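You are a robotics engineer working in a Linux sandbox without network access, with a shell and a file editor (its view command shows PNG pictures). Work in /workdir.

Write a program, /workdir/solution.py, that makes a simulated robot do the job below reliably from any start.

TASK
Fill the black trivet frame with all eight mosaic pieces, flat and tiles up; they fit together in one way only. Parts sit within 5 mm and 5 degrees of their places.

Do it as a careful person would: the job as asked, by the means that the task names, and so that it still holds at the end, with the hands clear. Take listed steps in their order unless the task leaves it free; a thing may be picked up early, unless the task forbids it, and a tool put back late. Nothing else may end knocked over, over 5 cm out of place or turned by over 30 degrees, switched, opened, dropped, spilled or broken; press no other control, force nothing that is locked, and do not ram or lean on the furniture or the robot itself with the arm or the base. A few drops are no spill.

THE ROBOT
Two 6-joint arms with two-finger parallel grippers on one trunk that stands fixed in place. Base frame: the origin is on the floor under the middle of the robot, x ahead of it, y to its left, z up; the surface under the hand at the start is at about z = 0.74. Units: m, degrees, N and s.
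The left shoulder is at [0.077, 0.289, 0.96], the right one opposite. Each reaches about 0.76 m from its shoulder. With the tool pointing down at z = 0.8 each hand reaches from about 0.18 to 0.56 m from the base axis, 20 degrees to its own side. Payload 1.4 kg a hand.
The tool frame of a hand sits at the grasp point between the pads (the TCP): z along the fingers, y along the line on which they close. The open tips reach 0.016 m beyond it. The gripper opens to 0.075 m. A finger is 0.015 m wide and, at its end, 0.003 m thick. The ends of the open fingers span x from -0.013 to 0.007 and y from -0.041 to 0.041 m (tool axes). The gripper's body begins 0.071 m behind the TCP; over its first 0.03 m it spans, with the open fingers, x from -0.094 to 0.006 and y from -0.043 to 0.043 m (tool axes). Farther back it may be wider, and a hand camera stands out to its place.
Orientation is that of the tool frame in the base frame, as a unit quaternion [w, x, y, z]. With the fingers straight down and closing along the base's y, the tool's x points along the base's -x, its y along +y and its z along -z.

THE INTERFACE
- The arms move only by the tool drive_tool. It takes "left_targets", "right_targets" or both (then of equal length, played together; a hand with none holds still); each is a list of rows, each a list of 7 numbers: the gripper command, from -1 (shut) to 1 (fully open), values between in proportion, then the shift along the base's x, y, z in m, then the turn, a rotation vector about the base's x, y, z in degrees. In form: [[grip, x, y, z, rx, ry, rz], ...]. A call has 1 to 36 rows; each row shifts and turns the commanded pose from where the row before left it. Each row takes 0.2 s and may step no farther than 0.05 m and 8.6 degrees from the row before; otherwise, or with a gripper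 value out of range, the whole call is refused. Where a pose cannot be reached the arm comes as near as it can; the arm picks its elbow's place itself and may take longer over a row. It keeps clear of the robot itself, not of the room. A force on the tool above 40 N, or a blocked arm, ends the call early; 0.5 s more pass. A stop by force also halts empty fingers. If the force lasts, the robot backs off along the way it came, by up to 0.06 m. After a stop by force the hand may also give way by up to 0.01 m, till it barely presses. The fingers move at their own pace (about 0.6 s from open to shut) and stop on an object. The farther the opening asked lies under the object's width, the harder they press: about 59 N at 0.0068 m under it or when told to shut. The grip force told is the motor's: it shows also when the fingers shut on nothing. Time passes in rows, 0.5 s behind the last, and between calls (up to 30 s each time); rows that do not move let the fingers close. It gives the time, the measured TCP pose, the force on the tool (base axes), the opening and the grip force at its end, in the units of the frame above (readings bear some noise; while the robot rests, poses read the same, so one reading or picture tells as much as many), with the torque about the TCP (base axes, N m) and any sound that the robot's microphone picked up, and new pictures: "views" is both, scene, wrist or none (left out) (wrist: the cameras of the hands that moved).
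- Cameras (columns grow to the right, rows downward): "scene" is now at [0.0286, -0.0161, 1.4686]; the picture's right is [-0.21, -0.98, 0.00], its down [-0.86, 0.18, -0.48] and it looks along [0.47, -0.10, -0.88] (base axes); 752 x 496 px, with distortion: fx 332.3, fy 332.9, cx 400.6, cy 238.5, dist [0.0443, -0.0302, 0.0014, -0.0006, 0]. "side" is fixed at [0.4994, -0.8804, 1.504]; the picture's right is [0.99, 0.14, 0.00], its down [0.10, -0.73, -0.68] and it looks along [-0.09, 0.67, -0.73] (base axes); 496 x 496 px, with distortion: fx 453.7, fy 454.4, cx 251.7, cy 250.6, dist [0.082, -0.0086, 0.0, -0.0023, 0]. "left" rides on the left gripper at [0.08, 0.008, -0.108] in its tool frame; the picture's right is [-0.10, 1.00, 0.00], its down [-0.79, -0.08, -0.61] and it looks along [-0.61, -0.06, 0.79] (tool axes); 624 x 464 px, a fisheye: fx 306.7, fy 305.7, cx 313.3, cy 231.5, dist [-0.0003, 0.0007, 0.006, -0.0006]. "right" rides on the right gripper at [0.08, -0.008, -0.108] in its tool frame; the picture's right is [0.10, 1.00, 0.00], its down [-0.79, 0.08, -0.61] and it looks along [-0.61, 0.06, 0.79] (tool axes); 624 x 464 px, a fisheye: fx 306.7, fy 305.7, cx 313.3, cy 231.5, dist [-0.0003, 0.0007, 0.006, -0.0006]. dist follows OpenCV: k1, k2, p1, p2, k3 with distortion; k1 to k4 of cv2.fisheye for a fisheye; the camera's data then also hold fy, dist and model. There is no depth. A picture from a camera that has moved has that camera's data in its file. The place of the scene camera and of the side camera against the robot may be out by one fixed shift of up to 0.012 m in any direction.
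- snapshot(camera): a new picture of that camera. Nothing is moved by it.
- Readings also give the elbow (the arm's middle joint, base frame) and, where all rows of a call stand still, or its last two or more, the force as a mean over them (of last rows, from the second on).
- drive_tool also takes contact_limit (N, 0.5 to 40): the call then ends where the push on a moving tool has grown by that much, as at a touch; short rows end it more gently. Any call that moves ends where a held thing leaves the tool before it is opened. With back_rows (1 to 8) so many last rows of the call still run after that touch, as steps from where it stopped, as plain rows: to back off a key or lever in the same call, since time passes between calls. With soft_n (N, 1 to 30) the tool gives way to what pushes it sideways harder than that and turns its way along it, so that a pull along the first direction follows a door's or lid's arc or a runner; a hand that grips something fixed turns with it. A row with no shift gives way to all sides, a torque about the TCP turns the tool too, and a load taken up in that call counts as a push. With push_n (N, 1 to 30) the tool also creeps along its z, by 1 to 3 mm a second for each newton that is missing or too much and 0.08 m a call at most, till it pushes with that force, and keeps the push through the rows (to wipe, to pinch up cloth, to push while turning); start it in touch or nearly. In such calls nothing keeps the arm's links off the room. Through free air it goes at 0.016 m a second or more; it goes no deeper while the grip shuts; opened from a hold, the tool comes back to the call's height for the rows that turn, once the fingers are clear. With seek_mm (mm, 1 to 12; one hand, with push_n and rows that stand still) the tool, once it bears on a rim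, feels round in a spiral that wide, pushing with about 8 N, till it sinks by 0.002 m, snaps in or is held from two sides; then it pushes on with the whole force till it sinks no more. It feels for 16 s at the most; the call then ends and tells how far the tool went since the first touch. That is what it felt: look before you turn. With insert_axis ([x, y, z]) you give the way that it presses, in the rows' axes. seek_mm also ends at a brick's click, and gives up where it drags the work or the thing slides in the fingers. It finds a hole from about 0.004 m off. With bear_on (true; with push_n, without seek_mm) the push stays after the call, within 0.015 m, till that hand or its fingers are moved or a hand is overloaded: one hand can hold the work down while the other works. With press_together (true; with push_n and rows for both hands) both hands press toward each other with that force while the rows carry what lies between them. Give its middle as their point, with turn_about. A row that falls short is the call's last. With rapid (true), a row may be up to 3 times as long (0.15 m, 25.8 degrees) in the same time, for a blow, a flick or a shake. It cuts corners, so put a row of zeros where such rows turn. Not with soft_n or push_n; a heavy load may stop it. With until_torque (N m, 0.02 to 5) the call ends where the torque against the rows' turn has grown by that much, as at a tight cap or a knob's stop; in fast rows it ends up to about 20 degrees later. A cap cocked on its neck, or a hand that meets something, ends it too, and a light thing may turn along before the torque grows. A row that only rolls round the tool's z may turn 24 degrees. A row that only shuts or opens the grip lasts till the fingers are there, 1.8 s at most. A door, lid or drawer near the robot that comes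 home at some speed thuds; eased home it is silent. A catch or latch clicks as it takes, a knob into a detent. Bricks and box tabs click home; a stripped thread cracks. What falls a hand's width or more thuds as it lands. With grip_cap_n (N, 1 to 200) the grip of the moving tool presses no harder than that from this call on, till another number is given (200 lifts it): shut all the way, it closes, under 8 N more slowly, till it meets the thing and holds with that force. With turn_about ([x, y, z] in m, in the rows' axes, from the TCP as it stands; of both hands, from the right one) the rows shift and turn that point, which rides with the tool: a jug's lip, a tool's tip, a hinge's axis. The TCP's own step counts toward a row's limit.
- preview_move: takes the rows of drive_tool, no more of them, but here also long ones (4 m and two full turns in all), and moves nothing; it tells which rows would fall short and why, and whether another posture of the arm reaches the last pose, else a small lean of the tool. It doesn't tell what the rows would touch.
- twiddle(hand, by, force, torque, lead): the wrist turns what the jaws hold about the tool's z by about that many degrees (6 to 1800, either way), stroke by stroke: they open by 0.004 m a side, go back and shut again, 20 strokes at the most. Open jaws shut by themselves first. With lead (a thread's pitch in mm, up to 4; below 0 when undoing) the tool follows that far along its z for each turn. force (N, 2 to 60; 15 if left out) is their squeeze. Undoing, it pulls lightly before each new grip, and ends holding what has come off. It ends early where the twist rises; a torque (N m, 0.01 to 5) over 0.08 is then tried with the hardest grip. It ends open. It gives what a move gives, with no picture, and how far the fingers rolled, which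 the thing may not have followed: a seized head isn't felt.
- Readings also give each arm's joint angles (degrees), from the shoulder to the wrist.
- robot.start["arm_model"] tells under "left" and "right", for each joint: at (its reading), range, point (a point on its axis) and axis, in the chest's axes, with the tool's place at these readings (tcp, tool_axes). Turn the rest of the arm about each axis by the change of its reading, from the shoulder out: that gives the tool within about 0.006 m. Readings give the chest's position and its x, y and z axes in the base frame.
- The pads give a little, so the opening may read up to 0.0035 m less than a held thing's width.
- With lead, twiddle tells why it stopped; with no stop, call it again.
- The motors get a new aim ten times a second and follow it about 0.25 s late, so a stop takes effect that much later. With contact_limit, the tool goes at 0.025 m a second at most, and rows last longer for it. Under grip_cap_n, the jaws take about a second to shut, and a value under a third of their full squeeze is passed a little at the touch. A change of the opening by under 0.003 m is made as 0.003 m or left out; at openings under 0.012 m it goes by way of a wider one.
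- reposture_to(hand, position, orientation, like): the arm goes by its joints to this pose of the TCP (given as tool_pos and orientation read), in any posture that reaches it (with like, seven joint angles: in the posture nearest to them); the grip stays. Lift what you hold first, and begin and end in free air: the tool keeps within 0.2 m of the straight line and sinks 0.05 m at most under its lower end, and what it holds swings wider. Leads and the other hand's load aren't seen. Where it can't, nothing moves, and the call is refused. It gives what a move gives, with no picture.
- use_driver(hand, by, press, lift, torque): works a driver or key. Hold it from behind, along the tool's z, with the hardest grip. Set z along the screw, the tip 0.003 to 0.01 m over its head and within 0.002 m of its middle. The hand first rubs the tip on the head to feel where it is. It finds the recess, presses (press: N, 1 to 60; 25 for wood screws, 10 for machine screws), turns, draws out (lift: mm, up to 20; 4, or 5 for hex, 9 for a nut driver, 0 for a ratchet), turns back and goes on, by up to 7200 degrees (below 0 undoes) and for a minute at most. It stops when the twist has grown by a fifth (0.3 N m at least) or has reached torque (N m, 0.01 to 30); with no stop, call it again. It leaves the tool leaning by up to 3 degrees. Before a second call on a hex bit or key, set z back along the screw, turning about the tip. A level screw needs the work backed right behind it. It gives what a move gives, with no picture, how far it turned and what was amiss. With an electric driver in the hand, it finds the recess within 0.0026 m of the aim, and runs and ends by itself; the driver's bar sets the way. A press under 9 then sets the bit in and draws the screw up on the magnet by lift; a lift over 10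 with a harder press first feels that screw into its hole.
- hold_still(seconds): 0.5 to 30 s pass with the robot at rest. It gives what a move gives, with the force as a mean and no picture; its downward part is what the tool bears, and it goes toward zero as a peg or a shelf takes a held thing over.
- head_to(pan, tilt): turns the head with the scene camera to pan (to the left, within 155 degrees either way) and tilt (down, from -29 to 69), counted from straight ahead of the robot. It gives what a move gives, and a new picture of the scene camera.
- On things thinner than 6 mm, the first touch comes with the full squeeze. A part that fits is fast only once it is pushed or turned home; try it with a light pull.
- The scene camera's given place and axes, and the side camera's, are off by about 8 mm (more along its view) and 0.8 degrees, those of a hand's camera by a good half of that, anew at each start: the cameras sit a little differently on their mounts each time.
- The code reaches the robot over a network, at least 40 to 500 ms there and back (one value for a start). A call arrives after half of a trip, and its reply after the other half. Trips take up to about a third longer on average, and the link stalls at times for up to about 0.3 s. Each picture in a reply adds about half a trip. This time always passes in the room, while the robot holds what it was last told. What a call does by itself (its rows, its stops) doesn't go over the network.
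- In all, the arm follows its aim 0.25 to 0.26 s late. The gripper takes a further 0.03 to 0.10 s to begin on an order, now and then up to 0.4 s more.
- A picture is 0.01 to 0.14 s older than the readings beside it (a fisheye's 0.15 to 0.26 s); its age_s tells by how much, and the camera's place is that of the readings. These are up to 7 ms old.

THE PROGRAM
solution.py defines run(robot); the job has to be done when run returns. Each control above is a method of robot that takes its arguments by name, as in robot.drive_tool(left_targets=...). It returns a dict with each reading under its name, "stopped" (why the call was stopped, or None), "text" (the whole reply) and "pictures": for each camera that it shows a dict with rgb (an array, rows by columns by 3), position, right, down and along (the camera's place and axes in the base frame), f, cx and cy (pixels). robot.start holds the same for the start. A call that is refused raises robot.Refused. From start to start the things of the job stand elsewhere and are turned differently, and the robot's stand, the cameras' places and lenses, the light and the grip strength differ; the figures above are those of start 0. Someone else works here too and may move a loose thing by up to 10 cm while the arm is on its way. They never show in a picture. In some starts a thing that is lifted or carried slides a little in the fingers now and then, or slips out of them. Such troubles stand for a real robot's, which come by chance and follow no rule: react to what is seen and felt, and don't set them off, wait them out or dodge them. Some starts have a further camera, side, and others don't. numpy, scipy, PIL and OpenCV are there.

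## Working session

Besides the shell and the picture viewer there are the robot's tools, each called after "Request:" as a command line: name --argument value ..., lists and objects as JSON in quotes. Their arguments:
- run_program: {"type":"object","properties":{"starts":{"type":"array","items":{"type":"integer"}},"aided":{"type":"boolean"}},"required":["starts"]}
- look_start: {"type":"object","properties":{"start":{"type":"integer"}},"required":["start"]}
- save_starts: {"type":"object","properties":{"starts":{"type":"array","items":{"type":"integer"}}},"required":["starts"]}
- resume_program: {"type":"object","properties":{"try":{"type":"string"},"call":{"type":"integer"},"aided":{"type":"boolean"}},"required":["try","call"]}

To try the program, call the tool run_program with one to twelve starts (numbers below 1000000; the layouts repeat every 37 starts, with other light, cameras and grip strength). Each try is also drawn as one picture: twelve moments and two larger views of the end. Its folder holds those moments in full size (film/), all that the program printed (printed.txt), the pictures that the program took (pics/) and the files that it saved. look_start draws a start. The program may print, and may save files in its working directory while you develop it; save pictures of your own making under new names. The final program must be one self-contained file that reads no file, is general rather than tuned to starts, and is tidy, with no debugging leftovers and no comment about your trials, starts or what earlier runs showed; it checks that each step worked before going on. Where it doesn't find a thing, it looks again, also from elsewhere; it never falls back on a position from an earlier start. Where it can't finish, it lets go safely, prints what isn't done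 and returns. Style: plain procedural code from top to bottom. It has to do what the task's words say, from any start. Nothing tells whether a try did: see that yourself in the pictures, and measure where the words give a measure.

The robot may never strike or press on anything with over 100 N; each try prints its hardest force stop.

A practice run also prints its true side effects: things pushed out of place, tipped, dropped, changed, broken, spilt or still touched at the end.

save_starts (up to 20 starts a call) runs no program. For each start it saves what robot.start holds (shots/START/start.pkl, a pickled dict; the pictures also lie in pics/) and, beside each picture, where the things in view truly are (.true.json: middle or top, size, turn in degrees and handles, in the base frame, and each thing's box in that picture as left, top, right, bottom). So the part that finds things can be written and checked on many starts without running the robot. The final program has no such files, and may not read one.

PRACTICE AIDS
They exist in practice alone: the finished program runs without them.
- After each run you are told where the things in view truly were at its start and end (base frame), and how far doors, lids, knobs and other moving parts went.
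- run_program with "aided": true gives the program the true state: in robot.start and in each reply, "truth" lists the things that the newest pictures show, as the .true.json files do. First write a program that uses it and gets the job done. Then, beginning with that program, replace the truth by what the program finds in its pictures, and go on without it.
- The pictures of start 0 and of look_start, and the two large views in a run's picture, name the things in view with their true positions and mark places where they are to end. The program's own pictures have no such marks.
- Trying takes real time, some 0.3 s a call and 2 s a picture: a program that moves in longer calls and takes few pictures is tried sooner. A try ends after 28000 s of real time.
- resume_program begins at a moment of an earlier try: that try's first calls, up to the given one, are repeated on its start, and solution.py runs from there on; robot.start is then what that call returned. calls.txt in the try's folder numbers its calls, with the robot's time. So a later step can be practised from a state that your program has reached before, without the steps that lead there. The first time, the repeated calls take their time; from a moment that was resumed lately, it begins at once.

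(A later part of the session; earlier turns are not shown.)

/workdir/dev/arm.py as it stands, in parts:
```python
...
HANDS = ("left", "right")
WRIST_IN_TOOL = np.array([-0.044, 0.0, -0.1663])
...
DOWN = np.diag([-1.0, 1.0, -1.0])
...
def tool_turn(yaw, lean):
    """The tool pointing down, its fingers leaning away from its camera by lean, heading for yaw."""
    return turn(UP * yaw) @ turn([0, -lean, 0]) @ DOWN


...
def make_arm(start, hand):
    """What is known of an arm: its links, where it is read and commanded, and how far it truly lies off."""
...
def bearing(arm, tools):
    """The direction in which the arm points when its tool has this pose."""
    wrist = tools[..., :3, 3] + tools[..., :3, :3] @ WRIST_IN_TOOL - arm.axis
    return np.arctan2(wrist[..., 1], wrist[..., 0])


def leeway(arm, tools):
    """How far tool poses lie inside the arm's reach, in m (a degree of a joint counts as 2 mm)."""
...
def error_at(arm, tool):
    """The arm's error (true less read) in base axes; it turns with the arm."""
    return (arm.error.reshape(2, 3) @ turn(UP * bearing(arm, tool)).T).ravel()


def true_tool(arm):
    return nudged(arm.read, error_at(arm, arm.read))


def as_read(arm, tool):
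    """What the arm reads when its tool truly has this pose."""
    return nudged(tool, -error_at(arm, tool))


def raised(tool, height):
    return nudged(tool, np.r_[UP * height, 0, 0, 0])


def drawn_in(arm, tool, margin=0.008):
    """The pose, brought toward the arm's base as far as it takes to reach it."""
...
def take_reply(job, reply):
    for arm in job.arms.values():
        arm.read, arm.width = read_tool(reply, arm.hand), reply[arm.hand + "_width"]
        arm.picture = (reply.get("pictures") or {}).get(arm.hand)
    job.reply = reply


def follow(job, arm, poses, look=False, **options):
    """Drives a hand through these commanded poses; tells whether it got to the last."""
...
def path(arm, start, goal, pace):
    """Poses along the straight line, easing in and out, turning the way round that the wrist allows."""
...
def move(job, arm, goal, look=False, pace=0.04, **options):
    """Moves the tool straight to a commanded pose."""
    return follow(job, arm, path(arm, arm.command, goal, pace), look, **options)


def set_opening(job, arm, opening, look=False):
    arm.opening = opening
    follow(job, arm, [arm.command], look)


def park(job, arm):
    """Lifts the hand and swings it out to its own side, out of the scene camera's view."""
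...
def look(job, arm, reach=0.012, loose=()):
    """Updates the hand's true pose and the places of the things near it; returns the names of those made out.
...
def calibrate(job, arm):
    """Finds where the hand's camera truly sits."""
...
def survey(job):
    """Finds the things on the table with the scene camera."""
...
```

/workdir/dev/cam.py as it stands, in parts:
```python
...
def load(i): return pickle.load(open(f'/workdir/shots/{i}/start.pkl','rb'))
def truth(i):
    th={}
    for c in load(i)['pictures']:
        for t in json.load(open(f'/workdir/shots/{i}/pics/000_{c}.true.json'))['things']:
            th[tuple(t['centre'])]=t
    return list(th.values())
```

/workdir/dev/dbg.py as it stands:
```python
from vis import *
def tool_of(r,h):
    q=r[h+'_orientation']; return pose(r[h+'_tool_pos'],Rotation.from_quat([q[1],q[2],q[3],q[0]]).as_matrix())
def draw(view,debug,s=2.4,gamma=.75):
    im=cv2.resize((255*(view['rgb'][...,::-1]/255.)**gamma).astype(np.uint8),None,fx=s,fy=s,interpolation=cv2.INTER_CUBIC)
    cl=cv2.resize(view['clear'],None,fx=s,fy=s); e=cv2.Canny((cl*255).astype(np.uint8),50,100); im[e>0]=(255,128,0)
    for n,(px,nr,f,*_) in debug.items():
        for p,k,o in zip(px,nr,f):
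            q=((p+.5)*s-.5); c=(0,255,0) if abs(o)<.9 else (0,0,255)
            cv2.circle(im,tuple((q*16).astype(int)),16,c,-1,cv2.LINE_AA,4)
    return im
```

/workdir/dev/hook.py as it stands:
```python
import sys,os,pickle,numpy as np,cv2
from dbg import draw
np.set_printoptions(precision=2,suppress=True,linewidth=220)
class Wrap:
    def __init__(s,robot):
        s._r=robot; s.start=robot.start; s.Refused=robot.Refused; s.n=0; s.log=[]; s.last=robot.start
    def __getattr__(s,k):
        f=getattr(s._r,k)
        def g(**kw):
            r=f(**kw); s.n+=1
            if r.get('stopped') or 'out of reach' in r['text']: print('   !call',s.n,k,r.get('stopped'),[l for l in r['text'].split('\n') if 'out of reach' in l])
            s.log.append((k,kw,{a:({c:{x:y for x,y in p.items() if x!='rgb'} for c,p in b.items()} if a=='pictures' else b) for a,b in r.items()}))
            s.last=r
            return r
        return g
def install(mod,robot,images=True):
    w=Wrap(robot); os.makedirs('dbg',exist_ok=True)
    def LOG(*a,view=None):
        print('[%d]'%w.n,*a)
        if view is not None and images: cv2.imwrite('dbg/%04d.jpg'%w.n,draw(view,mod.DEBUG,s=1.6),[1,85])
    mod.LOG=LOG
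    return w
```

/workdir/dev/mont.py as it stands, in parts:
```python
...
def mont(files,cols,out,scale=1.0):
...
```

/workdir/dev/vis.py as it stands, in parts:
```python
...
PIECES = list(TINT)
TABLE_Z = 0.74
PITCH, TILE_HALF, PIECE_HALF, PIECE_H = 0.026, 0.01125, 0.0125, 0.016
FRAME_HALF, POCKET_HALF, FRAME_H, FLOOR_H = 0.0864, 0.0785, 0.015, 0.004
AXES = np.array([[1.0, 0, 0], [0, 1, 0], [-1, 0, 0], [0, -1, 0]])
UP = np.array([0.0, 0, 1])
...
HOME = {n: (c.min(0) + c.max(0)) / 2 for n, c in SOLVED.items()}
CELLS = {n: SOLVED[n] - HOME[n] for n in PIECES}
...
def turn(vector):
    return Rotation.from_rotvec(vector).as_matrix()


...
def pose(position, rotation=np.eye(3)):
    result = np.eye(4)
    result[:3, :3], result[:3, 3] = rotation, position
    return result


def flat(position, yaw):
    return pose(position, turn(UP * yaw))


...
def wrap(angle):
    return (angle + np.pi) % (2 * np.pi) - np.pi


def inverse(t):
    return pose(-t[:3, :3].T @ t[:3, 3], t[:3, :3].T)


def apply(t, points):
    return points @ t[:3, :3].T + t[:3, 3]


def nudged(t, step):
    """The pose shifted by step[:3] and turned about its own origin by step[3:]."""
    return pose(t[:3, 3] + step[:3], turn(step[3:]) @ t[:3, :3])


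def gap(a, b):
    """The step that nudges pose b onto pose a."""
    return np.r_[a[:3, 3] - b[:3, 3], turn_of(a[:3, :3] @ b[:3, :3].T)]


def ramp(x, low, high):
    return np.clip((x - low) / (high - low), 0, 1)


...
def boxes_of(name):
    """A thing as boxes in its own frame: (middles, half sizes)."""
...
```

```bash
cd /workdir; cat dev/cam.py dev/mont.py; python3 -c "
import json
t=json.load(open('shots/9/pics/000_scene.true.json')) if __import__('os').path.exists('shots/9/pics/000_scene.true.json') else None
print(json.dumps(t)[:1500])
"; ls shots/9 shots/9/pics; tail -5 runs/006_start9/printed.txt | cut -c1-300
```

```text
import numpy as np, cv2, pickle, json
def cam_R(p): return np.stack([np.array(p['right']),np.array(p['down']),np.array(p['along'])],1)
def proj_c(p,X):
    X=np.asarray(X,float); d=p['dist']
    if p['model']=='fisheye':
        r=np.hypot(X[...,0],X[...,1])+1e-12; th=np.arctan2(r,X[...,2]); t2=th*th
        s=th*(1+t2*(d[0]+t2*(d[1]+t2*(d[2]+t2*d[3]))))/r
        x=X[...,0]*s;y=X[...,1]*s
    else:
        a=X[...,0]/X[...,2];b=X[...,1]/X[...,2];r2=a*a+b*b
        k=1+r2*(d[0]+r2*(d[1]+r2*d[4]))
        x=a*k+2*d[2]*a*b+d[3]*(r2+2*a*a); y=b*k+d[2]*(r2+2*b*b)+2*d[3]*a*b
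    return np.stack([p['f']*x+p['cx'],p['fy']*y+p['cy']],-1)
def proj(p,X): return proj_c(p,(np.asarray(X)-np.array(p['position']))@cam_R(p))
def top(p,x0,x1,y0,y1,z,res):
    xs=np.arange(x1,x0,-res);ys=np.arange(y1,y0,-res)
    X,Y=np.meshgrid(xs,ys,indexing='ij')
    uv=proj(p,np.stack([X,Y,np.full_like(X,z)],-1)).astype(np.float32)
    return cv2.remap(p['rgb'],uv[...,0],uv[...,1],cv2.INTER_CUBIC)
def load(i): return pickle.load(open(f'/workdir/shots/{i}/start.pkl','rb'))
def truth(i):
    th={}
    for c in load(i)['pictures']:
        for t in json.load(open(f'/workdir/shots/{i}/pics/000_{c}.true.json'))['things']:
            th[tuple(t['centre'])]=t
    return list(th.values())
import cv2,sys,numpy as np
def mont(files,cols,out,scale=1.0):
    ims=[cv2.imread(f) for f in files]
    ims=[cv2.resize(i,None,fx=scale,fy=scale,interpolation=cv2.INTER_AREA) for i in ims]
    h=max(i.shape[0] for i in ims); w=max(i.shape[1] for i in ims)
    rows=(len(ims)+cols-1)//cols
    M=np.zeros((rows*h,cols*w,3),np.uint8)
    for k,i in enumerate(ims):
        cv2.putText(i,files[k][-34:],(3,12),0,0.4,(0,255,255),1)
        M[k//cols*h:k//cols*h+i.shape[0],k%cols*w:k%cols*w+i.shape[1]]=i
    cv2.imwrite(out,M)
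if __name__=='__main__':
    mont(sys.argv[4:],int(sys.argv[2]),sys.argv[1],float(sys.argv[3]))
{"time_s": 0.0, "things": [{"name": "trivet frame", "centre": [0.501, -0.108, 0.747], "size": [0.173, 0.173, 0.015], "yaw": -5.0, "tilt": 0, "foot_top_z": [0.74, 0.755], "box": [348, 163, 437, 241]}, {"name": "mosaic piece", "centre": [0.353, -0.251, 0.748], "size": [0.051, 0.051, 0.016], "yaw": -57.0, "tilt": 0, "foot_top_z": [0.74, 0.756], "box": [456, 227, 491, 251]}, {"name": "mosaic piece", "centre": [0.461, 0.195, 0.748], "size": [0.051, 0.077, 0.016], "yaw": -170.0, "tilt": 0, "foot_top_z": [0.74, 0.756], "box": [235, 230, 279, 256]}, {"name": "mosaic piece", "centre": [0.603, -0.414, 0.748], "size": [0.077, 0.051, 0.016], "yaw": -119.0, "tilt": 0, "foot_top_z": [0.74, 0.756], "box": [485, 127, 520, 148]}, {"name": "mosaic piece", "centre": [0.321, -0.056, 0.748], "size": [0.077, 0.077, 0.016], "yaw": 5.0, "tilt": 0, "foot_top_z": [0.74, 0.756], "box": [371, 259, 407, 303]}, {"name": "mosaic piece", "centre": [0.466, -0.321, 0.748], "size": [0.051, 0.077, 0.016], "yaw": -45.0, "tilt": 0, "foot_top_z": [0.74, 0.756], "box": [466, 176, 507, 209]}, {"name": "mosaic piece", "centre": [0.593, 0.225, 0.748], "size": [0.077, 0.077, 0.016], "yaw": 159.0, "tilt": 0, "foot_top_z": [0.74, 0.756], "box": [218, 194, 258, 215]}, {"name": "mosaic piece", "centre": [0.409, -0.477, 0.748], "size": [0.077, 0.077, 0.016], "yaw": -39.0, "tilt": 0, "foot_top_z": [0.74, 0.756], "box": [539, 181, 583, 210]}, {"name": "mosaic piece", "centre": [0.466, 0.065, 0.748], "size": [0.077, 0.077, 0.0
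shots/9:
pics
start.pkl

shots/9/pics:
000_left.json
000_left.png
000_left.true.json
000_right.json
000_right.png
000_right.true.json
000_scene.json
000_scene.png
000_scene.true.json
000_side.json
000_side.png
000_side.true.json
    0 30 err [ 0.    0.    3.72 -0.07 -1.68  1.29] cmd-read [ 0.83  0.29  1.6   0.26 -0.39  0.28] tool-in-frame [ -0.78  -1.24  62.12   6.89 -30.72  24.81]
[56] look {'frame': '128/0.92', 'red': '79/0.89', 'teal': '30/1.00'}
    45 30 err [ 0.    0.    4.35  0.21 -2.65  0.98] cmd-read [-1.69  0.35 -0.7   0.1   0.12  0.31] tool-in-frame [  3.59   0.82  65.05  18.   -29.02  68.58]
[57] look {'frame': '128/0.93', 'grey': '80/0.97'}
    -45 30 err [ 0.    0.    2.19  0.61 -0.95  1.56] cmd-read [-0.15 -0.74 -1.2  -0.21  0.15 -0.76] tool-in-frame [ -0.84  -0.96  63.39  -3.62 -30.09 -18.77]
```

View /workdir/runs/006_start9/film.png

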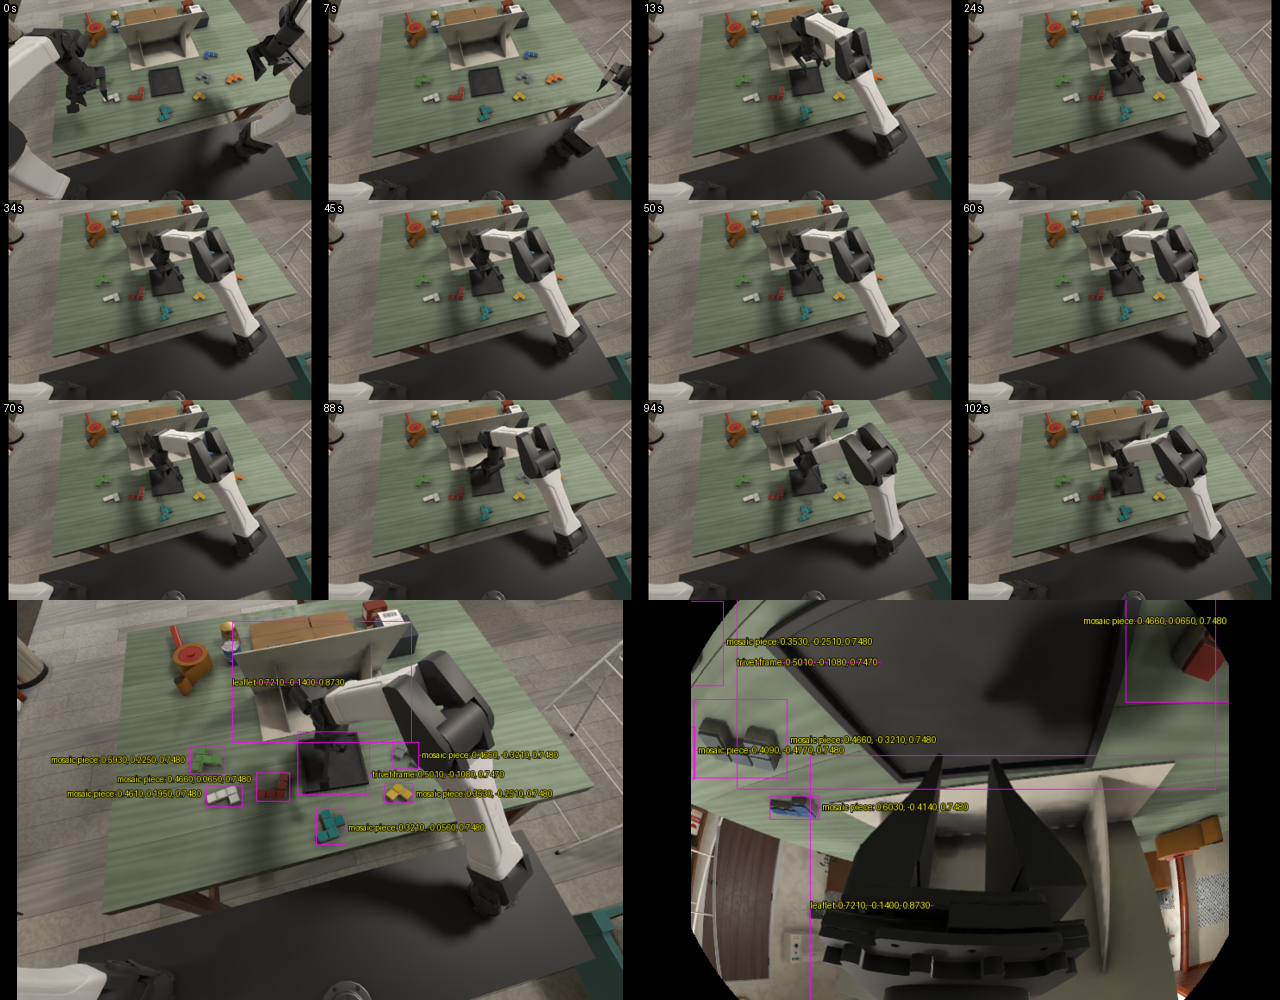

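```bash
cd /workdir/dev; cat > tr.py <<'EOF'
import json,pickle
from vis import *
ORDER=['frame','yellow','white','blue','teal','grey','green','orange','red']
def parse(ths):
    """truth list -> dict name->pose (only when all 9 are listed) + leaflet"""
    ps=[t for t in ths if t['name'] in('trivet frame','mosaic piece')]
    if len(ps)!=9: return None
    return {n:flat([*t['centre'][:2],t['centre'][2]-t['size'][2]/2],np.radians(t['yaw'])) for n,t in zip(ORDER,ps)}
def layout(i):
    import cam
    ths=cam.truth(i)
    best=None
    for c in('scene','side'):
        try: l=json.load(open(f'/workdir/shots/{i}/pics/000_{c}.true.json'))['things']
        except FileNotFoundError: continue
        p=parse(l)
        if p: return p,[t for t in ths if t['name']=='leaflet']
    return None,None
EOF
cat > t5.py <<'EOF'
from tr import *
from arm import *
def outline(n,t):
    m,h=boxes_of(n); g=np.array([[x,y,0] for x in np.linspace(-1,1,9) for y in np.linspace(-1,1,9)])
    return apply(t,(m[:,None]+g*h[:,None]).reshape(-1,3))[:,:2]
for i in range(37):
    p,l=layout(i)
    if p is None: print(i,'?');continue
    o={n:outline(n,t) for n,t in p.items()}
    mg=min(np.linalg.norm(o[a][:,None]-o[b],axis=-1).min() for a in o for b in o if a<b)
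    L=l[0];Lp=flat(L['centre'],np.radians(L['yaw']))
    dl={n:np.linalg.norm(np.maximum(np.abs(apply(inverse(Lp),np.c_[v,0*v[:,0]])[:,:2])-np.array(L['size'][:2])/2,0),axis=1).min() for n,v in o.items()}
    far=sorted([(min(np.linalg.norm(apply(p[n],CELLS[n])[:,:2]-[.06,s*.3],axis=1).min() for s in(-1,1)),n) for n in PIECES])[::-1]
    xs=np.concatenate(list(o.values()))
    print(i,'gap %.3f'%mg,'leaf',L['size'][:2],L['yaw'],'frame-leaf %.3f'%dl['frame'],'piece-leaf %.3f'%min(dl[n] for n in PIECES),'far',[(round(float(a),3),b) for a,b in far[:2]],'fr %.3f'%np.linalg.norm(p['frame'][:2,3]-[.06,-.3]),'xmin %.2f'%xs[:,0].min())
EOF
python3 t5.py
```

```text
Traceback (most recent call last):
  File "/workdir/dev/t5.py", line 11, in <module>
    L=l[0];Lp=flat(L['centre'],np.radians(L['yaw']))
      ~^^^
IndexError: list index out of range
```

```bash
cd /workdir; python3 -c "
import cv2,glob
fs=sorted(glob.glob('shots/*/pics/000_side.png'),key=lambda s:int(s.split('/')[1]))[:6]
import sys; sys.path.insert(0,'dev'); from mont import mont; mont(fs,3,'dev/m1.jpg',1.0)"
```

```text
(no output)
```

View /workdir/dev/m1.jpg

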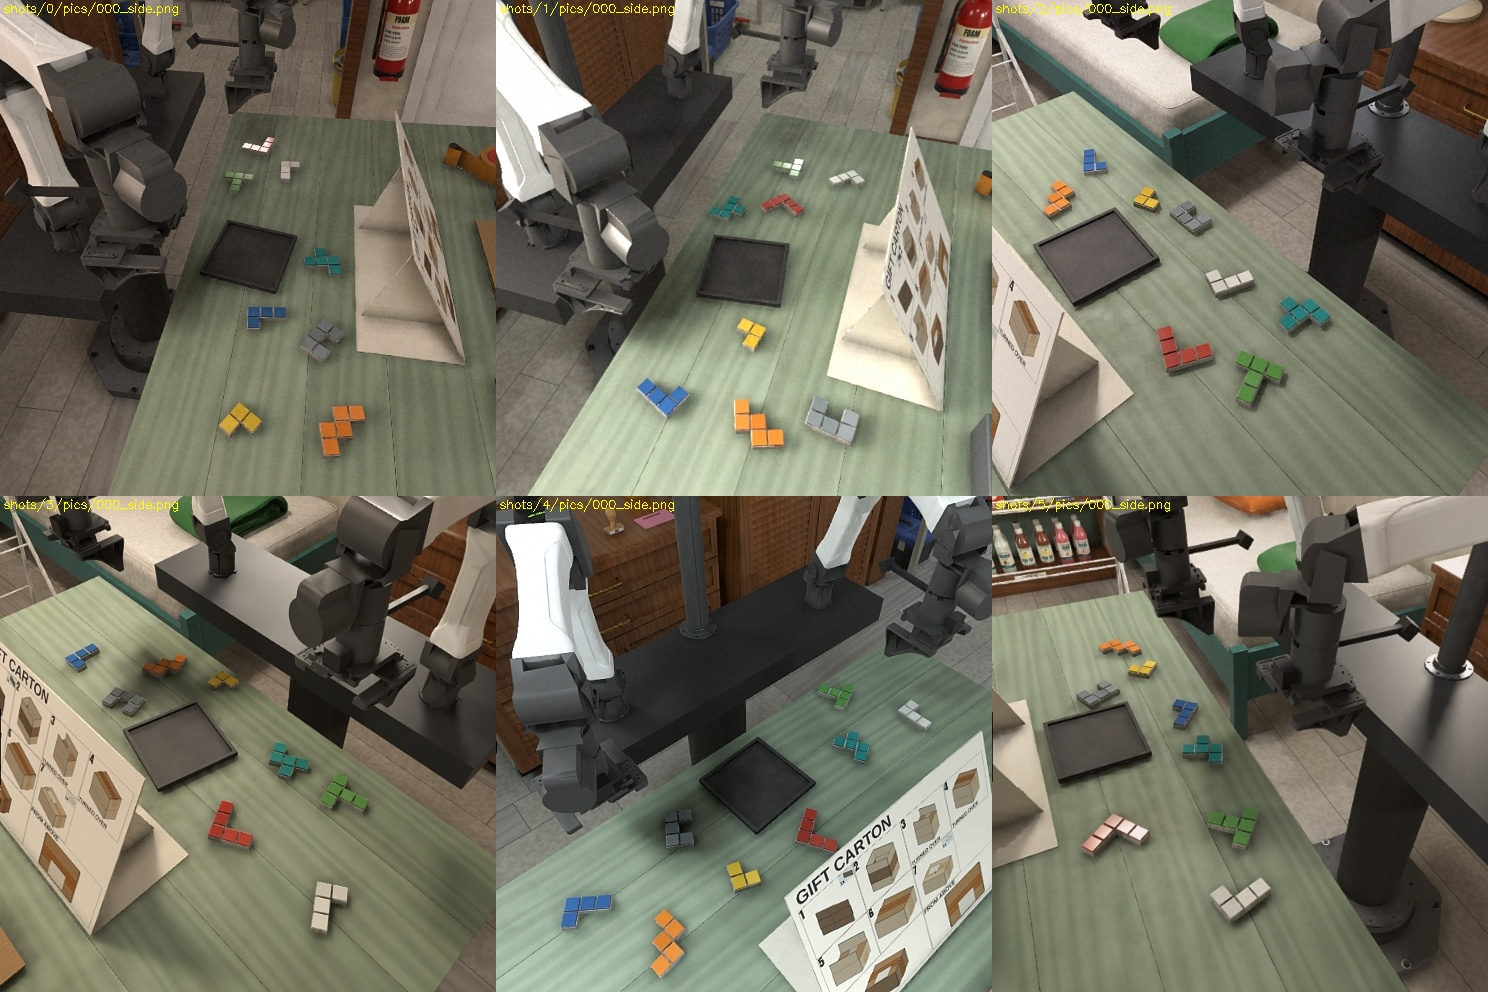

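```bash
cd /workdir/dev; python3 -c "
import cam
print([ (t['name'],t['size']) for t in cam.truth(0) if 'mosaic' not in t['name']])"; sed -i "s/t\['name'\]=='leaflet'/'leaflet' in t['name']/" tr.py; sed -i "s/    L=l\[0\]/    if not l: print(i,'noleaf');continue\n    L=l[0]/" t5.py; python3 t5.py
```

```text
[('trivet frame', [0.173, 0.173, 0.015])]
0 noleaf
1 noleaf
2 noleaf
3 noleaf
4 noleaf
5 noleaf
6 noleaf
7 noleaf
8 noleaf
9 noleaf
10 noleaf
11 gap 0.032 leaf [0.42, 0.193] 90.0 frame-leaf 0.074 piece-leaf 0.057 far [(0.564, 'white'), (0.52, 'orange')] fr 0.456 xmin 0.31
12 noleaf
13 noleaf
14 noleaf
15 noleaf
16 noleaf
17 noleaf
18 noleaf
19 noleaf
20 noleaf
21 noleaf
22 noleaf
23 gap 0.035 leaf [0.42, 0.193] 90.0 frame-leaf 0.033 piece-leaf 0.042 far [(0.428, 'yellow'), (0.426, 'grey')] fr 0.456 xmin 0.22
24 noleaf
25 noleaf
26 noleaf
27 noleaf
28 noleaf
29 noleaf
30 noleaf
31 noleaf
32 noleaf
33 noleaf
34 noleaf
35 noleaf
36 noleaf
```

```bash
cd /workdir/dev; python3 - <<'EOF'
from tr import *
from arm import *
def outline(n,t):
    m,h=boxes_of(n); g=np.array([[x,y,0] for x in np.linspace(-1,1,9) for y in np.linspace(-1,1,9)])
    return apply(t,(m[:,None]+g*h[:,None]).reshape(-1,3))[:,:2]
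L={}
for i in range(37):
    p,l=layout(i); L[i]=p
    o={n:outline(n,t) for n,t in p.items()}
    mg=min(np.linalg.norm(o[a][:,None]-o[b],axis=-1).min() for a in o for b in o if a<b)
    far=sorted([(min(np.linalg.norm(apply(p[n],CELLS[n])[:,:2]-[.06,s*.3],axis=1).min() for s in(-1,1)),n) for n in PIECES])[::-1]
    xs=np.concatenate(list(o.values()))
    print(i,'gap %.3f'%mg,'far',[(round(float(a),3),b) for a,b in far[:2]],'fr %.3f'%np.linalg.norm(p['frame'][:2,3]-[.06,-.3]),p['frame'][:2,3],'x %.2f %.2f y %.2f %.2f'%(xs[:,0].min(),xs[:,0].max(),xs[:,1].min(),xs[:,1].max()))
pickle.dump(L,open('layouts.pkl','wb'))
EOF
```

```text
0 gap 0.031 far [(0.576, 'orange'), (0.486, 'grey')] fr 0.349 [ 0.391 -0.188] x 0.28 0.63 y -0.60 0.28
1 gap 0.035 far [(0.576, 'grey'), (0.482, 'white')] fr 0.374 [ 0.408 -0.164] x 0.27 0.69 y -0.51 0.25
2 gap 0.033 far [(0.566, 'red'), (0.517, 'orange')] fr 0.574 [ 0.617 -0.163] x 0.40 0.71 y -0.45 0.26
3 gap 0.036 far [(0.437, 'red'), (0.399, 'white')] fr 0.456 [ 0.429 -0.032] x 0.22 0.53 y -0.41 0.42
4 gap 0.028 far [(0.44, 'red'), (0.408, 'orange')] fr 0.314 [ 0.328 -0.137] x 0.21 0.55 y -0.58 0.30
5 gap 0.023 far [(0.594, 'red'), (0.494, 'grey')] fr 0.564 [ 0.616 -0.205] x 0.40 0.70 y -0.55 0.26
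6 gap 0.037 far [(0.602, 'yellow'), (0.484, 'red')] fr 0.514 [ 0.54  -0.117] x 0.28 0.70 y -0.51 0.35
7 gap 0.020 far [(0.582, 'white'), (0.568, 'red')] fr 0.455 [ 0.474 -0.111] x 0.37 0.68 y -0.50 0.36
8 gap 0.031 far [(0.531, 'orange'), (0.522, 'white')] fr 0.452 [ 0.47  -0.109] x 0.28 0.62 y -0.53 0.30
9 gap 0.037 far [(0.551, 'blue'), (0.52, 'green')] fr 0.481 [ 0.501 -0.108] x 0.28 0.64 y -0.53 0.27
10 gap 0.020 far [(0.365, 'orange'), (0.341, 'red')] fr 0.440 [ 0.436 -0.072] x 0.22 0.53 y -0.49 0.30
11 gap 0.032 far [(0.564, 'white'), (0.52, 'orange')] fr 0.456 [ 0.51  -0.229] x 0.31 0.66 y -0.66 0.20
12 gap 0.024 far [(0.619, 'white'), (0.581, 'yellow')] fr 0.505 [ 0.506 -0.064] x 0.38 0.74 y -0.58 0.36
13 gap 0.022 far [(0.473, 'grey'), (0.467, 'orange')] fr 0.470 [ 0.448 -0.035] x 0.28 0.61 y -0.43 0.36
14 gap 0.030 far [(0.599, 'yellow'), (0.571, 'orange')] fr 0.404 [ 0.46  -0.246] x 0.30 0.67 y -0.69 0.15
15 gap 0.029 far [(0.594, 'grey'), (0.58, 'red')] fr 0.459 [ 0.501 -0.172] x 0.33 0.71 y -0.47 0.26
16 gap 0.048 far [(0.572, 'red'), (0.527, 'grey')] fr 0.410 [ 0.403 -0.076] x 0.30 0.64 y -0.50 0.36
17 gap 0.037 far [(0.603, 'white'), (0.521, 'red')] fr 0.390 [ 0.445 -0.236] x 0.34 0.70 y -0.60 0.25
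18 gap 0.021 far [(0.548, 'yellow'), (0.509, 'red')] fr 0.354 [ 0.36  -0.112] x 0.26 0.60 y -0.59 0.31
19 gap 0.026 far [(0.565, 'grey'), (0.546, 'white')] fr 0.486 [ 0.5   -0.094] x 0.40 0.68 y -0.54 0.30
20 gap 0.020 far [(0.467, 'orange'), (0.455, 'white')] fr 0.323 [ 0.373 -0.221] x 0.23 0.54 y -0.71 0.18
21 gap 0.027 far [(0.555, 'red'), (0.527, 'grey')] fr 0.463 [ 0.501 -0.159] x 0.32 0.65 y -0.53 0.22
22 gap 0.030 far [(0.532, 'orange'), (0.523, 'red')] fr 0.366 [ 0.405 -0.178] x 0.29 0.63 y -0.56 0.34
23 gap 0.035 far [(0.428, 'yellow'), (0.426, 'grey')] fr 0.456 [ 0.449 -0.062] x 0.22 0.54 y -0.50 0.29
24 gap 0.035 far [(0.589, 'red'), (0.559, 'orange')] fr 0.529 [ 0.586 -0.244] x 0.36 0.71 y -0.59 0.18
25 gap 0.031 far [(0.565, 'yellow'), (0.491, 'white')] fr 0.365 [ 0.414 -0.213] x 0.32 0.61 y -0.59 0.28
26 gap 0.021 far [(0.418, 'grey'), (0.411, 'teal')] fr 0.436 [ 0.479 -0.178] x 0.27 0.57 y -0.57 0.32
27 gap 0.026 far [(0.486, 'orange'), (0.464, 'green')] fr 0.474 [ 0.471 -0.064] x 0.26 0.61 y -0.49 0.35
28 gap 0.031 far [(0.698, 'orange'), (0.651, 'white')] fr 0.357 [ 0.417 -0.308] x 0.32 0.81 y -0.67 0.22
29 gap 0.029 far [(0.438, 'teal'), (0.429, 'red')] fr 0.446 [ 0.48  -0.151] x 0.27 0.57 y -0.58 0.30
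30 gap 0.034 far [(0.616, 'white'), (0.473, 'orange')] fr 0.519 [ 0.519 -0.057] x 0.33 0.71 y -0.49 0.31
31 gap 0.030 far [(0.547, 'green'), (0.501, 'orange')] fr 0.485 [ 0.509 -0.117] x 0.33 0.67 y -0.56 0.31
32 gap 0.026 far [(0.685, 'grey'), (0.546, 'orange')] fr 0.546 [ 0.58  -0.132] x 0.39 0.78 y -0.53 0.30
33 gap 0.020 far [(0.648, 'green'), (0.526, 'grey')] fr 0.578 [ 0.596 -0.083] x 0.38 0.78 y -0.49 0.26
34 gap 0.035 far [(0.585, 'grey'), (0.552, 'white')] fr 0.417 [ 0.424 -0.097] x 0.30 0.65 y -0.54 0.34
35 gap 0.028 far [(0.593, 'orange'), (0.519, 'grey')] fr 0.490 [ 0.522 -0.138] x 0.30 0.70 y -0.48 0.27
36 gap 0.026 far [(0.673, 'orange'), (0.585, 'white')] fr 0.485 [ 0.542 -0.248] x 0.33 0.71 y -0.71 0.16
```

```bash
cd /workdir/dev; cat > plan.py <<'EOF'
from arm import *
# ---------------------------------------------------------------- choosing grips and routes

GRIP_DEPTH = 0.008
LEANS = np.radians([5, 15, 22, 28, 34, 40])
TIP = np.array([0.0056, 0.0, 0.016])
FINGER = np.array([[x, y * thick, z] for z, back, thick in ((0.016, -0.0034, 0.0033), (0.008, -0.011, 0.0046),
                                                            (0.0, -0.018, 0.006), (-0.012, -0.03, 0.0085))
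                   for x in (0.0056, (0.0056 + back) / 2, back) for y in (0, 1)])
HAND_CAMERA = np.array([[0.08 + x, y, -0.108 + z] for x, z in ((0.015, 0.008), (0.022, -0.012)) for y in (-0.025, 0, 0.025)])


def grips_of(name, depth=GRIP_DEPTH):
    """Ways to hold a piece: the tool's poses in the piece's frame, the widths gripped, and how awkward each is."""
    cells, grips = CELLS[name], []

    def filled(point):
        return np.linalg.norm(cells - point, axis=1).min() < 0.001

    for quarter, (ahead, across) in enumerate(zip(AXES, PITCH * np.roll(AXES, -1, 0))):
        runs = [(c + (n - 1) / 2 * across, n) for c in cells for n in (1, 2)
                if filled(c + (n - 1) * across) and not filled(c - across) and not filled(c + n * across)]
        runs += [((a + b) / 2, n) for a, n in runs for b, m in runs
                 if n == m and np.linalg.norm(b - a - PITCH * ahead) < 0.001]
        for middle, count in runs:
            lever = np.sqrt(np.mean(((cells - middle) ** 2).sum(1)))
            for lean in LEANS:
                rotation = tool_turn(quarter * np.pi / 2, lean)
                tip = middle - ahead * (0.007 - 0.008 * lean) + UP * (PIECE_H - depth)
                awkward = (lever / 0.035) ** 2 + abs((cells.mean(0) - middle) @ ahead) / 0.03
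                grips.append((pose(tip - rotation @ TIP, rotation), count * PITCH - 0.001,
                              awkward + (np.degrees(lean) - 12) ** 2 / 300))
    return tuple(np.array(column) for column in zip(*grips))


def finger_points(opening):
    one = FINGER + [0, opening / 2, 0]
    return np.r_[one, one * [1, -1, 1]]


def clearance(points, things):
    """How far the nearest of these points stays from the things."""
    least = 1.0
    for name, place in things.items():
        middles, halves = boxes_of(name)
        outside = np.abs(apply(inverse(place), points)[:, None] - middles) - halves
        least = min(least, outside.max(-1).min())
    return least


def reach_cost(arm, tools):
    """How awkward these true tool poses are for the arm; infinite where it cannot take them."""
    margin = leeway(arm, tools)
    heading = np.arctan2(-tools[..., 0, 1], tools[..., 1, 1])
    roll = np.degrees(wrap(heading - bearing(arm, tools)))
    return np.where(margin > 0.006, (roll / 100) ** 2 + 4 * ramp(margin, 0.035, 0.006) ** 2, np.inf)
EOF
cat > act.py <<'EOF'
from plan import *
# ---------------------------------------------------------------- taking and setting down

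CARRY_H = 0.034


def travel(job, arm, goal, look=False):
    """Takes the hand to a commanded pose, keeping it above the things on the way."""
    def high(tool):
        lowest = (tool @ arm.hold)[2, 3] + 0.026 if arm.held else apply(tool, TIP)[2]
        return drawn_in(arm, raised(tool, max(0, TABLE_Z + 0.06 - lowest)), 0.003)
    stops = [arm.command, high(arm.command), high(goal), goal]
    poses = [p for a, b in zip(stops, stops[1:]) if np.abs(gap(a, b)).max() > 1e-4 for p in path(arm, a, b, 0.04)]
    return follow(job, arm, poses or [goal], look)


def arrive(job, arm, goal, look=True):
    """Comes to a commanded pose always from the same side, so that the joints' friction and play repeat."""
    way = bearing(arm, goal)
    out = np.array([np.cos(way), np.sin(way), 0])
    back = nudged(goal, np.r_[0.014 * UP, 0, 0, 0])
    back = pose(arm.axis) @ flat([0, 0, 0], -0.012) @ pose(-arm.axis) @ back
    back = nudged(back, np.r_[0, 0, 0, 0.04 * back[:3, 2]])
    wrist = apply(back, WRIST_IN_TOOL)
    back = pose(wrist) @ pose([0, 0, 0], turn(-0.02 * out)) @ pose(-wrist) @ back
    return follow(job, arm, path(arm, arm.command, back, 0.03) + [back] + path(arm, back, goal, 0.006), look)
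EOF
cat >> hook.py <<'EOF'
def save(job,tag):
    d={k:v for k,v in vars(job).items() if k!='robot'}
    pickle.dump(d,open(f'state_{tag}.pkl','wb')); print('saved',tag,'at call',job.robot.n)
def load(robot,fn):
    from types import SimpleNamespace
    return SimpleNamespace(robot=robot,**pickle.load(open(fn,'rb')))
EOF
python3 - <<'EOF'
from act import *
for n in PIECES: print(n,len(grips_of(n)[0]))
EOF
```

```text
red 72
yellow 48
orange 72
blue 60
teal 60
green 60
grey 60
white 60
```

```bash
cd /workdir; cat > solution.py <<'EOF'
import sys; sys.path.insert(0,'/workdir/dev')
import arm as A, hook, pickle
from act import *
U=np.array([1e3,1e3,1e3,57.3,57.3,57.3])
def tru(job,tag):
    for t in job.reply.get('truth') or []:
        if 'mosaic' in t['name'] or 'frame' in t['name']: print('      T',tag,t['name'][:6],t['size'][:2],t['centre'],t['yaw'],t['tilt'],t['foot_top_z'])
def seat(job,name,q): return job.things['frame']@flat([0,0,FLOOR_H],q*np.pi/2)@pose(HOME[name])
def pick(job,a,name,G,w):
    a.opening=w+0.016
    g=lambda h: as_read(a,raised(job.things[name]@G,h))
    travel(job,a,drawn_in(a,g(.07)),True); print(look(job,a,.05))
    arrive(job,a,g(.022)); look(job,a)
    off=gap(a.command,true_tool(a)); print('off',off*U)
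    move(job,a,nudged(job.things[name]@G,off),True,pace=.01,contact_limit=8); look(job,a)
    print('at grasp',gap(true_tool(a),job.things[name]@G)*U)
    a.hold=inverse(true_tool(a))@job.things[name]
    set_opening(job,a,0,True); a.held=name
    print('width',a.width,job.reply[a.hand+'_finger_force'])
    look(job,a)
    move(job,a,raised(a.command,.034),True,pace=.015); look(job,a)
    print('hold vs plan',gap(G@a.hold,np.eye(4))*U)
def run(robot):
    robot=hook.install(A,robot)
    job=SimpleNamespace(robot=robot,arms={h:make_arm(robot.start,h) for h in HANDS},things={},placed=[],reply=robot.start)
    take_reply(job,robot.start)
    for a in job.arms.values(): calibrate(job,a)
    for a in job.arms.values(): park(job,a)
    survey(job)
    a=job.arms['right']
    def best(name,q):
        G,w,c=grips_of(name); c=c+reach_cost(a,job.things[name]@G)+reach_cost(a,seat(job,name,q)@G); i=c.argmin(); return c[i],G[i],w[i]
    q=min(range(4),key=lambda q:sum(best(n,q)[0] for n in('grey','teal')))
    job.q=q
    for name in('grey','teal'):
        c,G,w=best(name,q); print(name,q,c,w,G[:3,3],G[:3,2])
        pick(job,a,name,G,w)
        want=lambda h: raised(seat(job,name,q),h)@inverse(a.hold)
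        travel(job,a,as_read(a,want(.034)),True); look(job,a,.04)
        off=-error_at(a,a.read)
        for it in range(5):
            arrive(job,a,nudged(want(.021),off)); look(job,a)
            off=gap(a.command,true_tool(a))
            print('   ERR',gap(true_tool(a)@a.hold,raised(seat(job,name,q),.021))*U,'off',off*U)
        hook.save(job,name)
        if name=='teal': break
        for h in(.012,.005,.0,-.003):
            ok=move(job,a,nudged(want(h),off),True,pace=.004,contact_limit=5); look(job,a)
            print('   DOWN',h,ok,gap(true_tool(a)@a.hold,seat(job,name,q))*U,job.reply['right_ft_force'])
            if not ok: break
        tru(job,'down')
        a.held=None; job.things[name]=true_tool(a)@a.hold; job.placed.append(name)
        set_opening(job,a,w+.008)
        move(job,a,raised(a.command,.04),True,pace=.015); look(job,a,loose=[name])
        print('   SEAT',gap(job.things[name],seat(job,name,q))*U); tru(job,'after')
    pickle.dump(robot.log,open('log.pkl','wb'))
EOF
```

```text
(no output)
```

Request:
run_program --starts '[9]' --aided true

```text
start 9: the program ran to its end; ended at 72 s after 30 calls; force stops 0; side effects: tv teal is still touched; picture: runs/007_start9/film.png
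truly, at the start (base frame, m): trivet frame middle [0.501, -0.108, 0.747], turned -5.0 degrees; mosaic piece middle [0.353, -0.251, 0.748], turned -57.0 degrees; mosaic piece middle [0.461, 0.195, 0.748], turned -170.0 degrees; mosaic piece middle [0.603, -0.414, 0.748], turned -119.0 degrees; mosaic piece middle [0.321, -0.056, 0.748], turned 5.0 degrees; mosaic piece middle [0.466, -0.321, 0.748], turned -45.0 degrees; mosaic piece middle [0.593, 0.225, 0.748], turned 159.0 degrees; mosaic piece middle [0.409, -0.477, 0.748], turned -39.0 degrees; mosaic piece middle [0.466, 0.065, 0.748], turned 162.0 degrees
truly, at the end (base frame, m): trivet frame middle [0.501, -0.108, 0.747], turned -5.0 degrees; mosaic piece middle [0.353, -0.251, 0.748], turned -57.0 degrees; mosaic piece middle [0.461, 0.195, 0.748], turned -170.0 degrees; mosaic piece middle [0.603, -0.414, 0.748], turned -119.0 degrees; mosaic piece middle [0.512, -0.148, 0.772], turned -5.0 degrees; mosaic piece middle [0.549, -0.149, 0.756], turned -5.0 degrees; mosaic piece middle [0.593, 0.225, 0.748], turned 159.0 degrees; mosaic piece middle [0.409, -0.477, 0.748], turned -39.0 degrees; mosaic piece middle [0.466, 0.065, 0.748], turned 162.0 degrees; leaflet middle [0.721, -0.14, 0.873], turned 90.0 degrees; gift carton front top flap middle [0.941, -0.215, 0.742], turned to 0.0 degrees (shut 90.0, open 0.0); gift carton back top flap middle [0.941, -0.065, 0.751], turned to 0.0 degrees (shut 90.0, open 0.0)
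truly, parts that move: gift carton front top flap turns from 90 (shut) to 0 (open) degrees: 0 at the start, 0 to 0 on the way, 0 at the end; gift carton left top flap turns from 90 (shut) to 0 (open) degrees: 0 at the start, 0 to 0 on the way, 0 at the end; gift carton back top flap turns from 90 (shut) to 0 (open) degrees: 0 at the start, 0 to 0 on the way, 0 at the end
ivet [0.173, 0.173] [0.501, -0.108, 0.747] -5.0 0 [0.74, 0.755]
      T after mosaic [0.051, 0.051] [0.353, -0.251, 0.748] -57.0 0 [0.74, 0.756]
      T after mosaic [0.051, 0.077] [0.461, 0.195, 0.748] -170.0 0 [0.74, 0.756]
      T after mosaic [0.077, 0.051] [0.603, -0.414, 0.748] -119.0 0 [0.74, 0.756]
      T after mosaic [0.077, 0.077] [0.321, -0.056, 0.748] 5.0 0 [0.74, 0.756]
      T after mosaic [0.051, 0.077] [0.549, -0.149, 0.756] -5.0 0 [0.748, 0.764]
      T after mosaic [0.077, 0.077] [0.593, 0.225, 0.748] 159.0 0 [0.74, 0.756]
      T after mosaic [0.077, 0.077] [0.409, -0.477, 0.748] -39.0 0 [0.74, 0.756]
      T after mosaic [0.077, 0.077] [0.466, 0.065, 0.748] 162.0 0 [0.74, 0.756]
teal 0 1.115988193920267 0.051 [-0.   -0.01  0.02] [ 0.26  0.   -0.97]
[20] look {'frame': '103/0.90', 'yellow': '48/0.92', 'teal': '80/0.90'}
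['frame', 'yellow', 'teal']
[21] look {'frame': '54/0.96', 'yellow': '48/1.00', 'teal': '80/0.80'}
off [-0.72  1.98 -1.1  -1.48  1.12 -0.44]
[22] look {'frame': '28/0.93', 'yellow': '43/1.00', 'teal': '80/0.85'}
at grasp [-0.27  0.53  0.03 -0.46  0.21  0.4 ]
width 0.0502 49.9
[23] held teal (72, 0.75) [ 0.4 -0.2 -0.7  0.4  0.4  0.1]
[23] look {'frame': '37/0.81', 'yellow': '42/1.00'}
[24] held teal (72, 0.7638888888888888) [-1.   0.6  1.3 -0.  -1.  -0.2]
[24] look {'frame': '67/0.78', 'yellow': '48/0.98'}
hold vs plan [ 1.21  0.05 -0.34  0.05 -0.89 -0.41]
[25] held teal (72, 0.75) [ 1.2 -0.4 -1.6 -0.4  1.  -0.2]
[25] look {'frame': '72/0.89'}
[26] held teal (72, 0.7777777777777778) [ 0.1 -0.1 -0.3 -0.1  0.1  0. ]
[26] look {'frame': '73/0.78'}
   ERR [-3.65 -2.29 -0.02  0.23 -0.03 -1.06] off [ 0.64  1.5   7.47 -2.31  1.26  0.18]
[27] held teal (72, 0.7638888888888888) [-0.2  0.1  0.2 -0.2 -0.1 -0. ]
[27] look {'frame': '84/0.96'}
   ERR [-11.09  -5.86   7.44  -0.64  -0.22  -0.01] off [ 2.52  0.59 -0.33 -1.5   1.32  0.25]
[28] held teal (72, 0.6666666666666666) [ 0.1 -0.1 -0.3  0.1  0.1 -0. ]
[28] look {'frame': '70/1.00'}
   ERR [ 1.94 -0.84  2.73 -0.46 -0.11 -0.01] off [ 1.5   1.28 -2.9  -1.12  1.51  0.23]
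[29] held teal (72, 0.7222222222222222) [-0.4  0.1  0.3 -0.2 -0.6  0.2]
[29] look {'frame': '70/0.99', 'grey': '24/0.96'}
   ERR [ 0.4   0.54 -1.29  0.05 -0.5  -0.1 ] off [ 1.22  0.23 -1.81 -0.97  1.36  0.61]
[30] held teal (72, 0.6944444444444444) [-0.3  0.2  0.7  0.4 -0.   0. ]
[30] look {'frame': '71/0.94'}
   ERR [ 0.95 -0.25 -0.68 -0.41 -0.2  -0.08] off [ 0.75  2.2  -1.67 -0.96  1.59  0.55]
saved teal at call 30
```

```bash
cd /workdir/runs/007_start9; grep -v "      T " printed.txt | sed -n 12,62p | cut -c1-200; grep "T down.*0.051, 0.077" printed.txt; python3 ../../dev/mont.py ../../dev/m1.jpg 2 0.8 dbg/0014.jpg dbg/0024.jpg dbg/0026.jpg dbg/0030.jpg
```

```text
grey 0 2.03021181581069 0.024999999999999998 [-0.02 -0.03  0.02] [ 0.26  0.   -0.97]
[4] look {'frame': '30/1.00', 'orange': '80/0.99', 'blue': '24/1.00', 'grey': '80/0.86'}
['frame', 'orange', 'blue', 'grey']
[5] look {'frame': '30/0.87', 'orange': '80/1.00', 'blue': '23/1.00', 'grey': '67/0.79'}
off [-1.48  0.75 -4.1  -0.78  1.75 -0.89]
[6] look {'frame': '24/0.96', 'orange': '73/0.99', 'grey': '60/0.70'}
at grasp [-0.31  1.3   0.17  0.1  -0.63  0.69]
width 0.0241 50.2
[7] held grey (50, 0.84) [-0.6  1.2  0.6 -0.6  0.3 -0.6]
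[7] look {'frame': '24/0.96', 'orange': '80/0.99'}
[8] held grey (51, 0.9607843137254902) [-0.   0.  -0.   0.2 -0.2  0.3]
[8] look {'frame': '33/0.88', 'orange': '80/1.00'}
hold vs plan [ 2.04  0.07 -0.87 -0.22  0.53 -0.29]
[9] held grey (50, 0.86) [ 0.6 -0.2 -0.6  0.   0.2 -0.4]
[9] look {'frame': '67/0.99'}
[10] held grey (48, 0.8958333333333334) [ 0.2 -0.1 -0.2 -0.2  0.2 -0.2]
[10] look {'frame': '66/0.98'}
   ERR [-0.84 -1.57  1.32  0.08  0.25 -0.43] off [ 0.93  0.54 -3.45 -1.09  1.21 -1.8 ]
[11] held grey (49, 0.8775510204081632) [-0.2  0.2  0.2 -0.2 -0.3 -0.2]
[11] look {'frame': '67/0.99'}
   ERR [-0.41  0.22 -2.42 -0.09 -0.11  0.59] off [ 1.35  0.39 -1.27 -0.92  1.05 -2.15]
[12] held grey (49, 0.8775510204081632) [ 0.1 -0.  -0.  -0.1  0.1 -0. ]
[12] look {'frame': '66/1.00'}
   ERR [-0.35 -0.46  0.48  0.13  0.27 -0.17] off [ 1.95  1.04 -1.78 -0.95  0.87 -1.93]
[13] held grey (49, 0.8979591836734694) [-0.  -0.   0.   0.3  0.2  0.3]
[13] look {'frame': '64/0.98'}
   ERR [ 0.8  -0.65  1.22 -0.42 -0.06 -0.14] off [ 1.15  1.7  -3.04 -0.71  1.15 -2.16]
[14] held grey (50, 0.88) [ 0.   0.1  0.  -0.2 -0.1 -0.2]
[14] look {'frame': '66/1.00'}
   ERR [ 0.62  0.11 -2.29  0.38  0.16  0.2 ] off [ 0.43  1.31 -0.78 -0.96  0.9  -2.08]
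saved grey at call 14
[15] held grey (50, 0.88) [ 0.   0.1  0.2 -0.3  0.4  0. ]
[15] look {'frame': '67/0.99'}
   DOWN 0.012 True [ 0.2   1.   14.48  0.41  0.32  0.46] [0.3, -0.9, 1.6]
[16] held grey (50, 0.92) [ 0.1 -0.1 -0.2  0.2 -0.2 -0.1]
[16] look {'frame': '66/1.00'}
   DOWN 0.005 True [-0.29  1.72  7.69  0.51  0.    0.67] [0.5, -1.5, 0.8]
   !call 17 drive_tool stopped in row 3 (right hand): the force on the tool changed by as much as was asked; the commanded pose now lies on the row's line, as far along as the tool got []
[17] held grey (50, 0.88) [-0.   0.1  0.1 -0.4  0.1 -0.2]
[17] look {'frame': '66/1.00'}
   DOWN 0.0 False [-0.29  1.85  4.07  0.74 -0.07  0.95] [0.7, 0.3, 1.4]
[19] look {'frame': '73/1.00', 'grey': '77/0.75'}
   SEAT [-3.1   0.79  6.31  0.51  1.32  0.6 ]
teal 0 1.115988193920267 0.051 [-0.   -0.01  0.02] [ 0.26  0.   -0.97]
[20] look {'frame': '103/0.90', 'yellow': '48/0.92', 'teal': '80/0.90'}
['frame', 'yellow', 'teal']
[21] look {'frame': '54/0.96', 'yellow': '48/1.00', 'teal': '80/0.80'}
off [-0.72  1.98 -1.1  -1.48  1.12 -0.44]
[22] look {'frame': '28/0.93', 'yellow': '43/1.00', 'teal': '80/0.85'}
at grasp [-0.27  0.53  0.03 -0.46  0.21  0.4 ]
width 0.0502 49.9
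      T down mosaic [0.051, 0.077] [0.461, 0.195, 0.748] -170.0 0 [0.74, 0.756]
      T down mosaic [0.051, 0.077] [0.549, -0.15, 0.756] -5.0 1 [0.748, 0.765]
```

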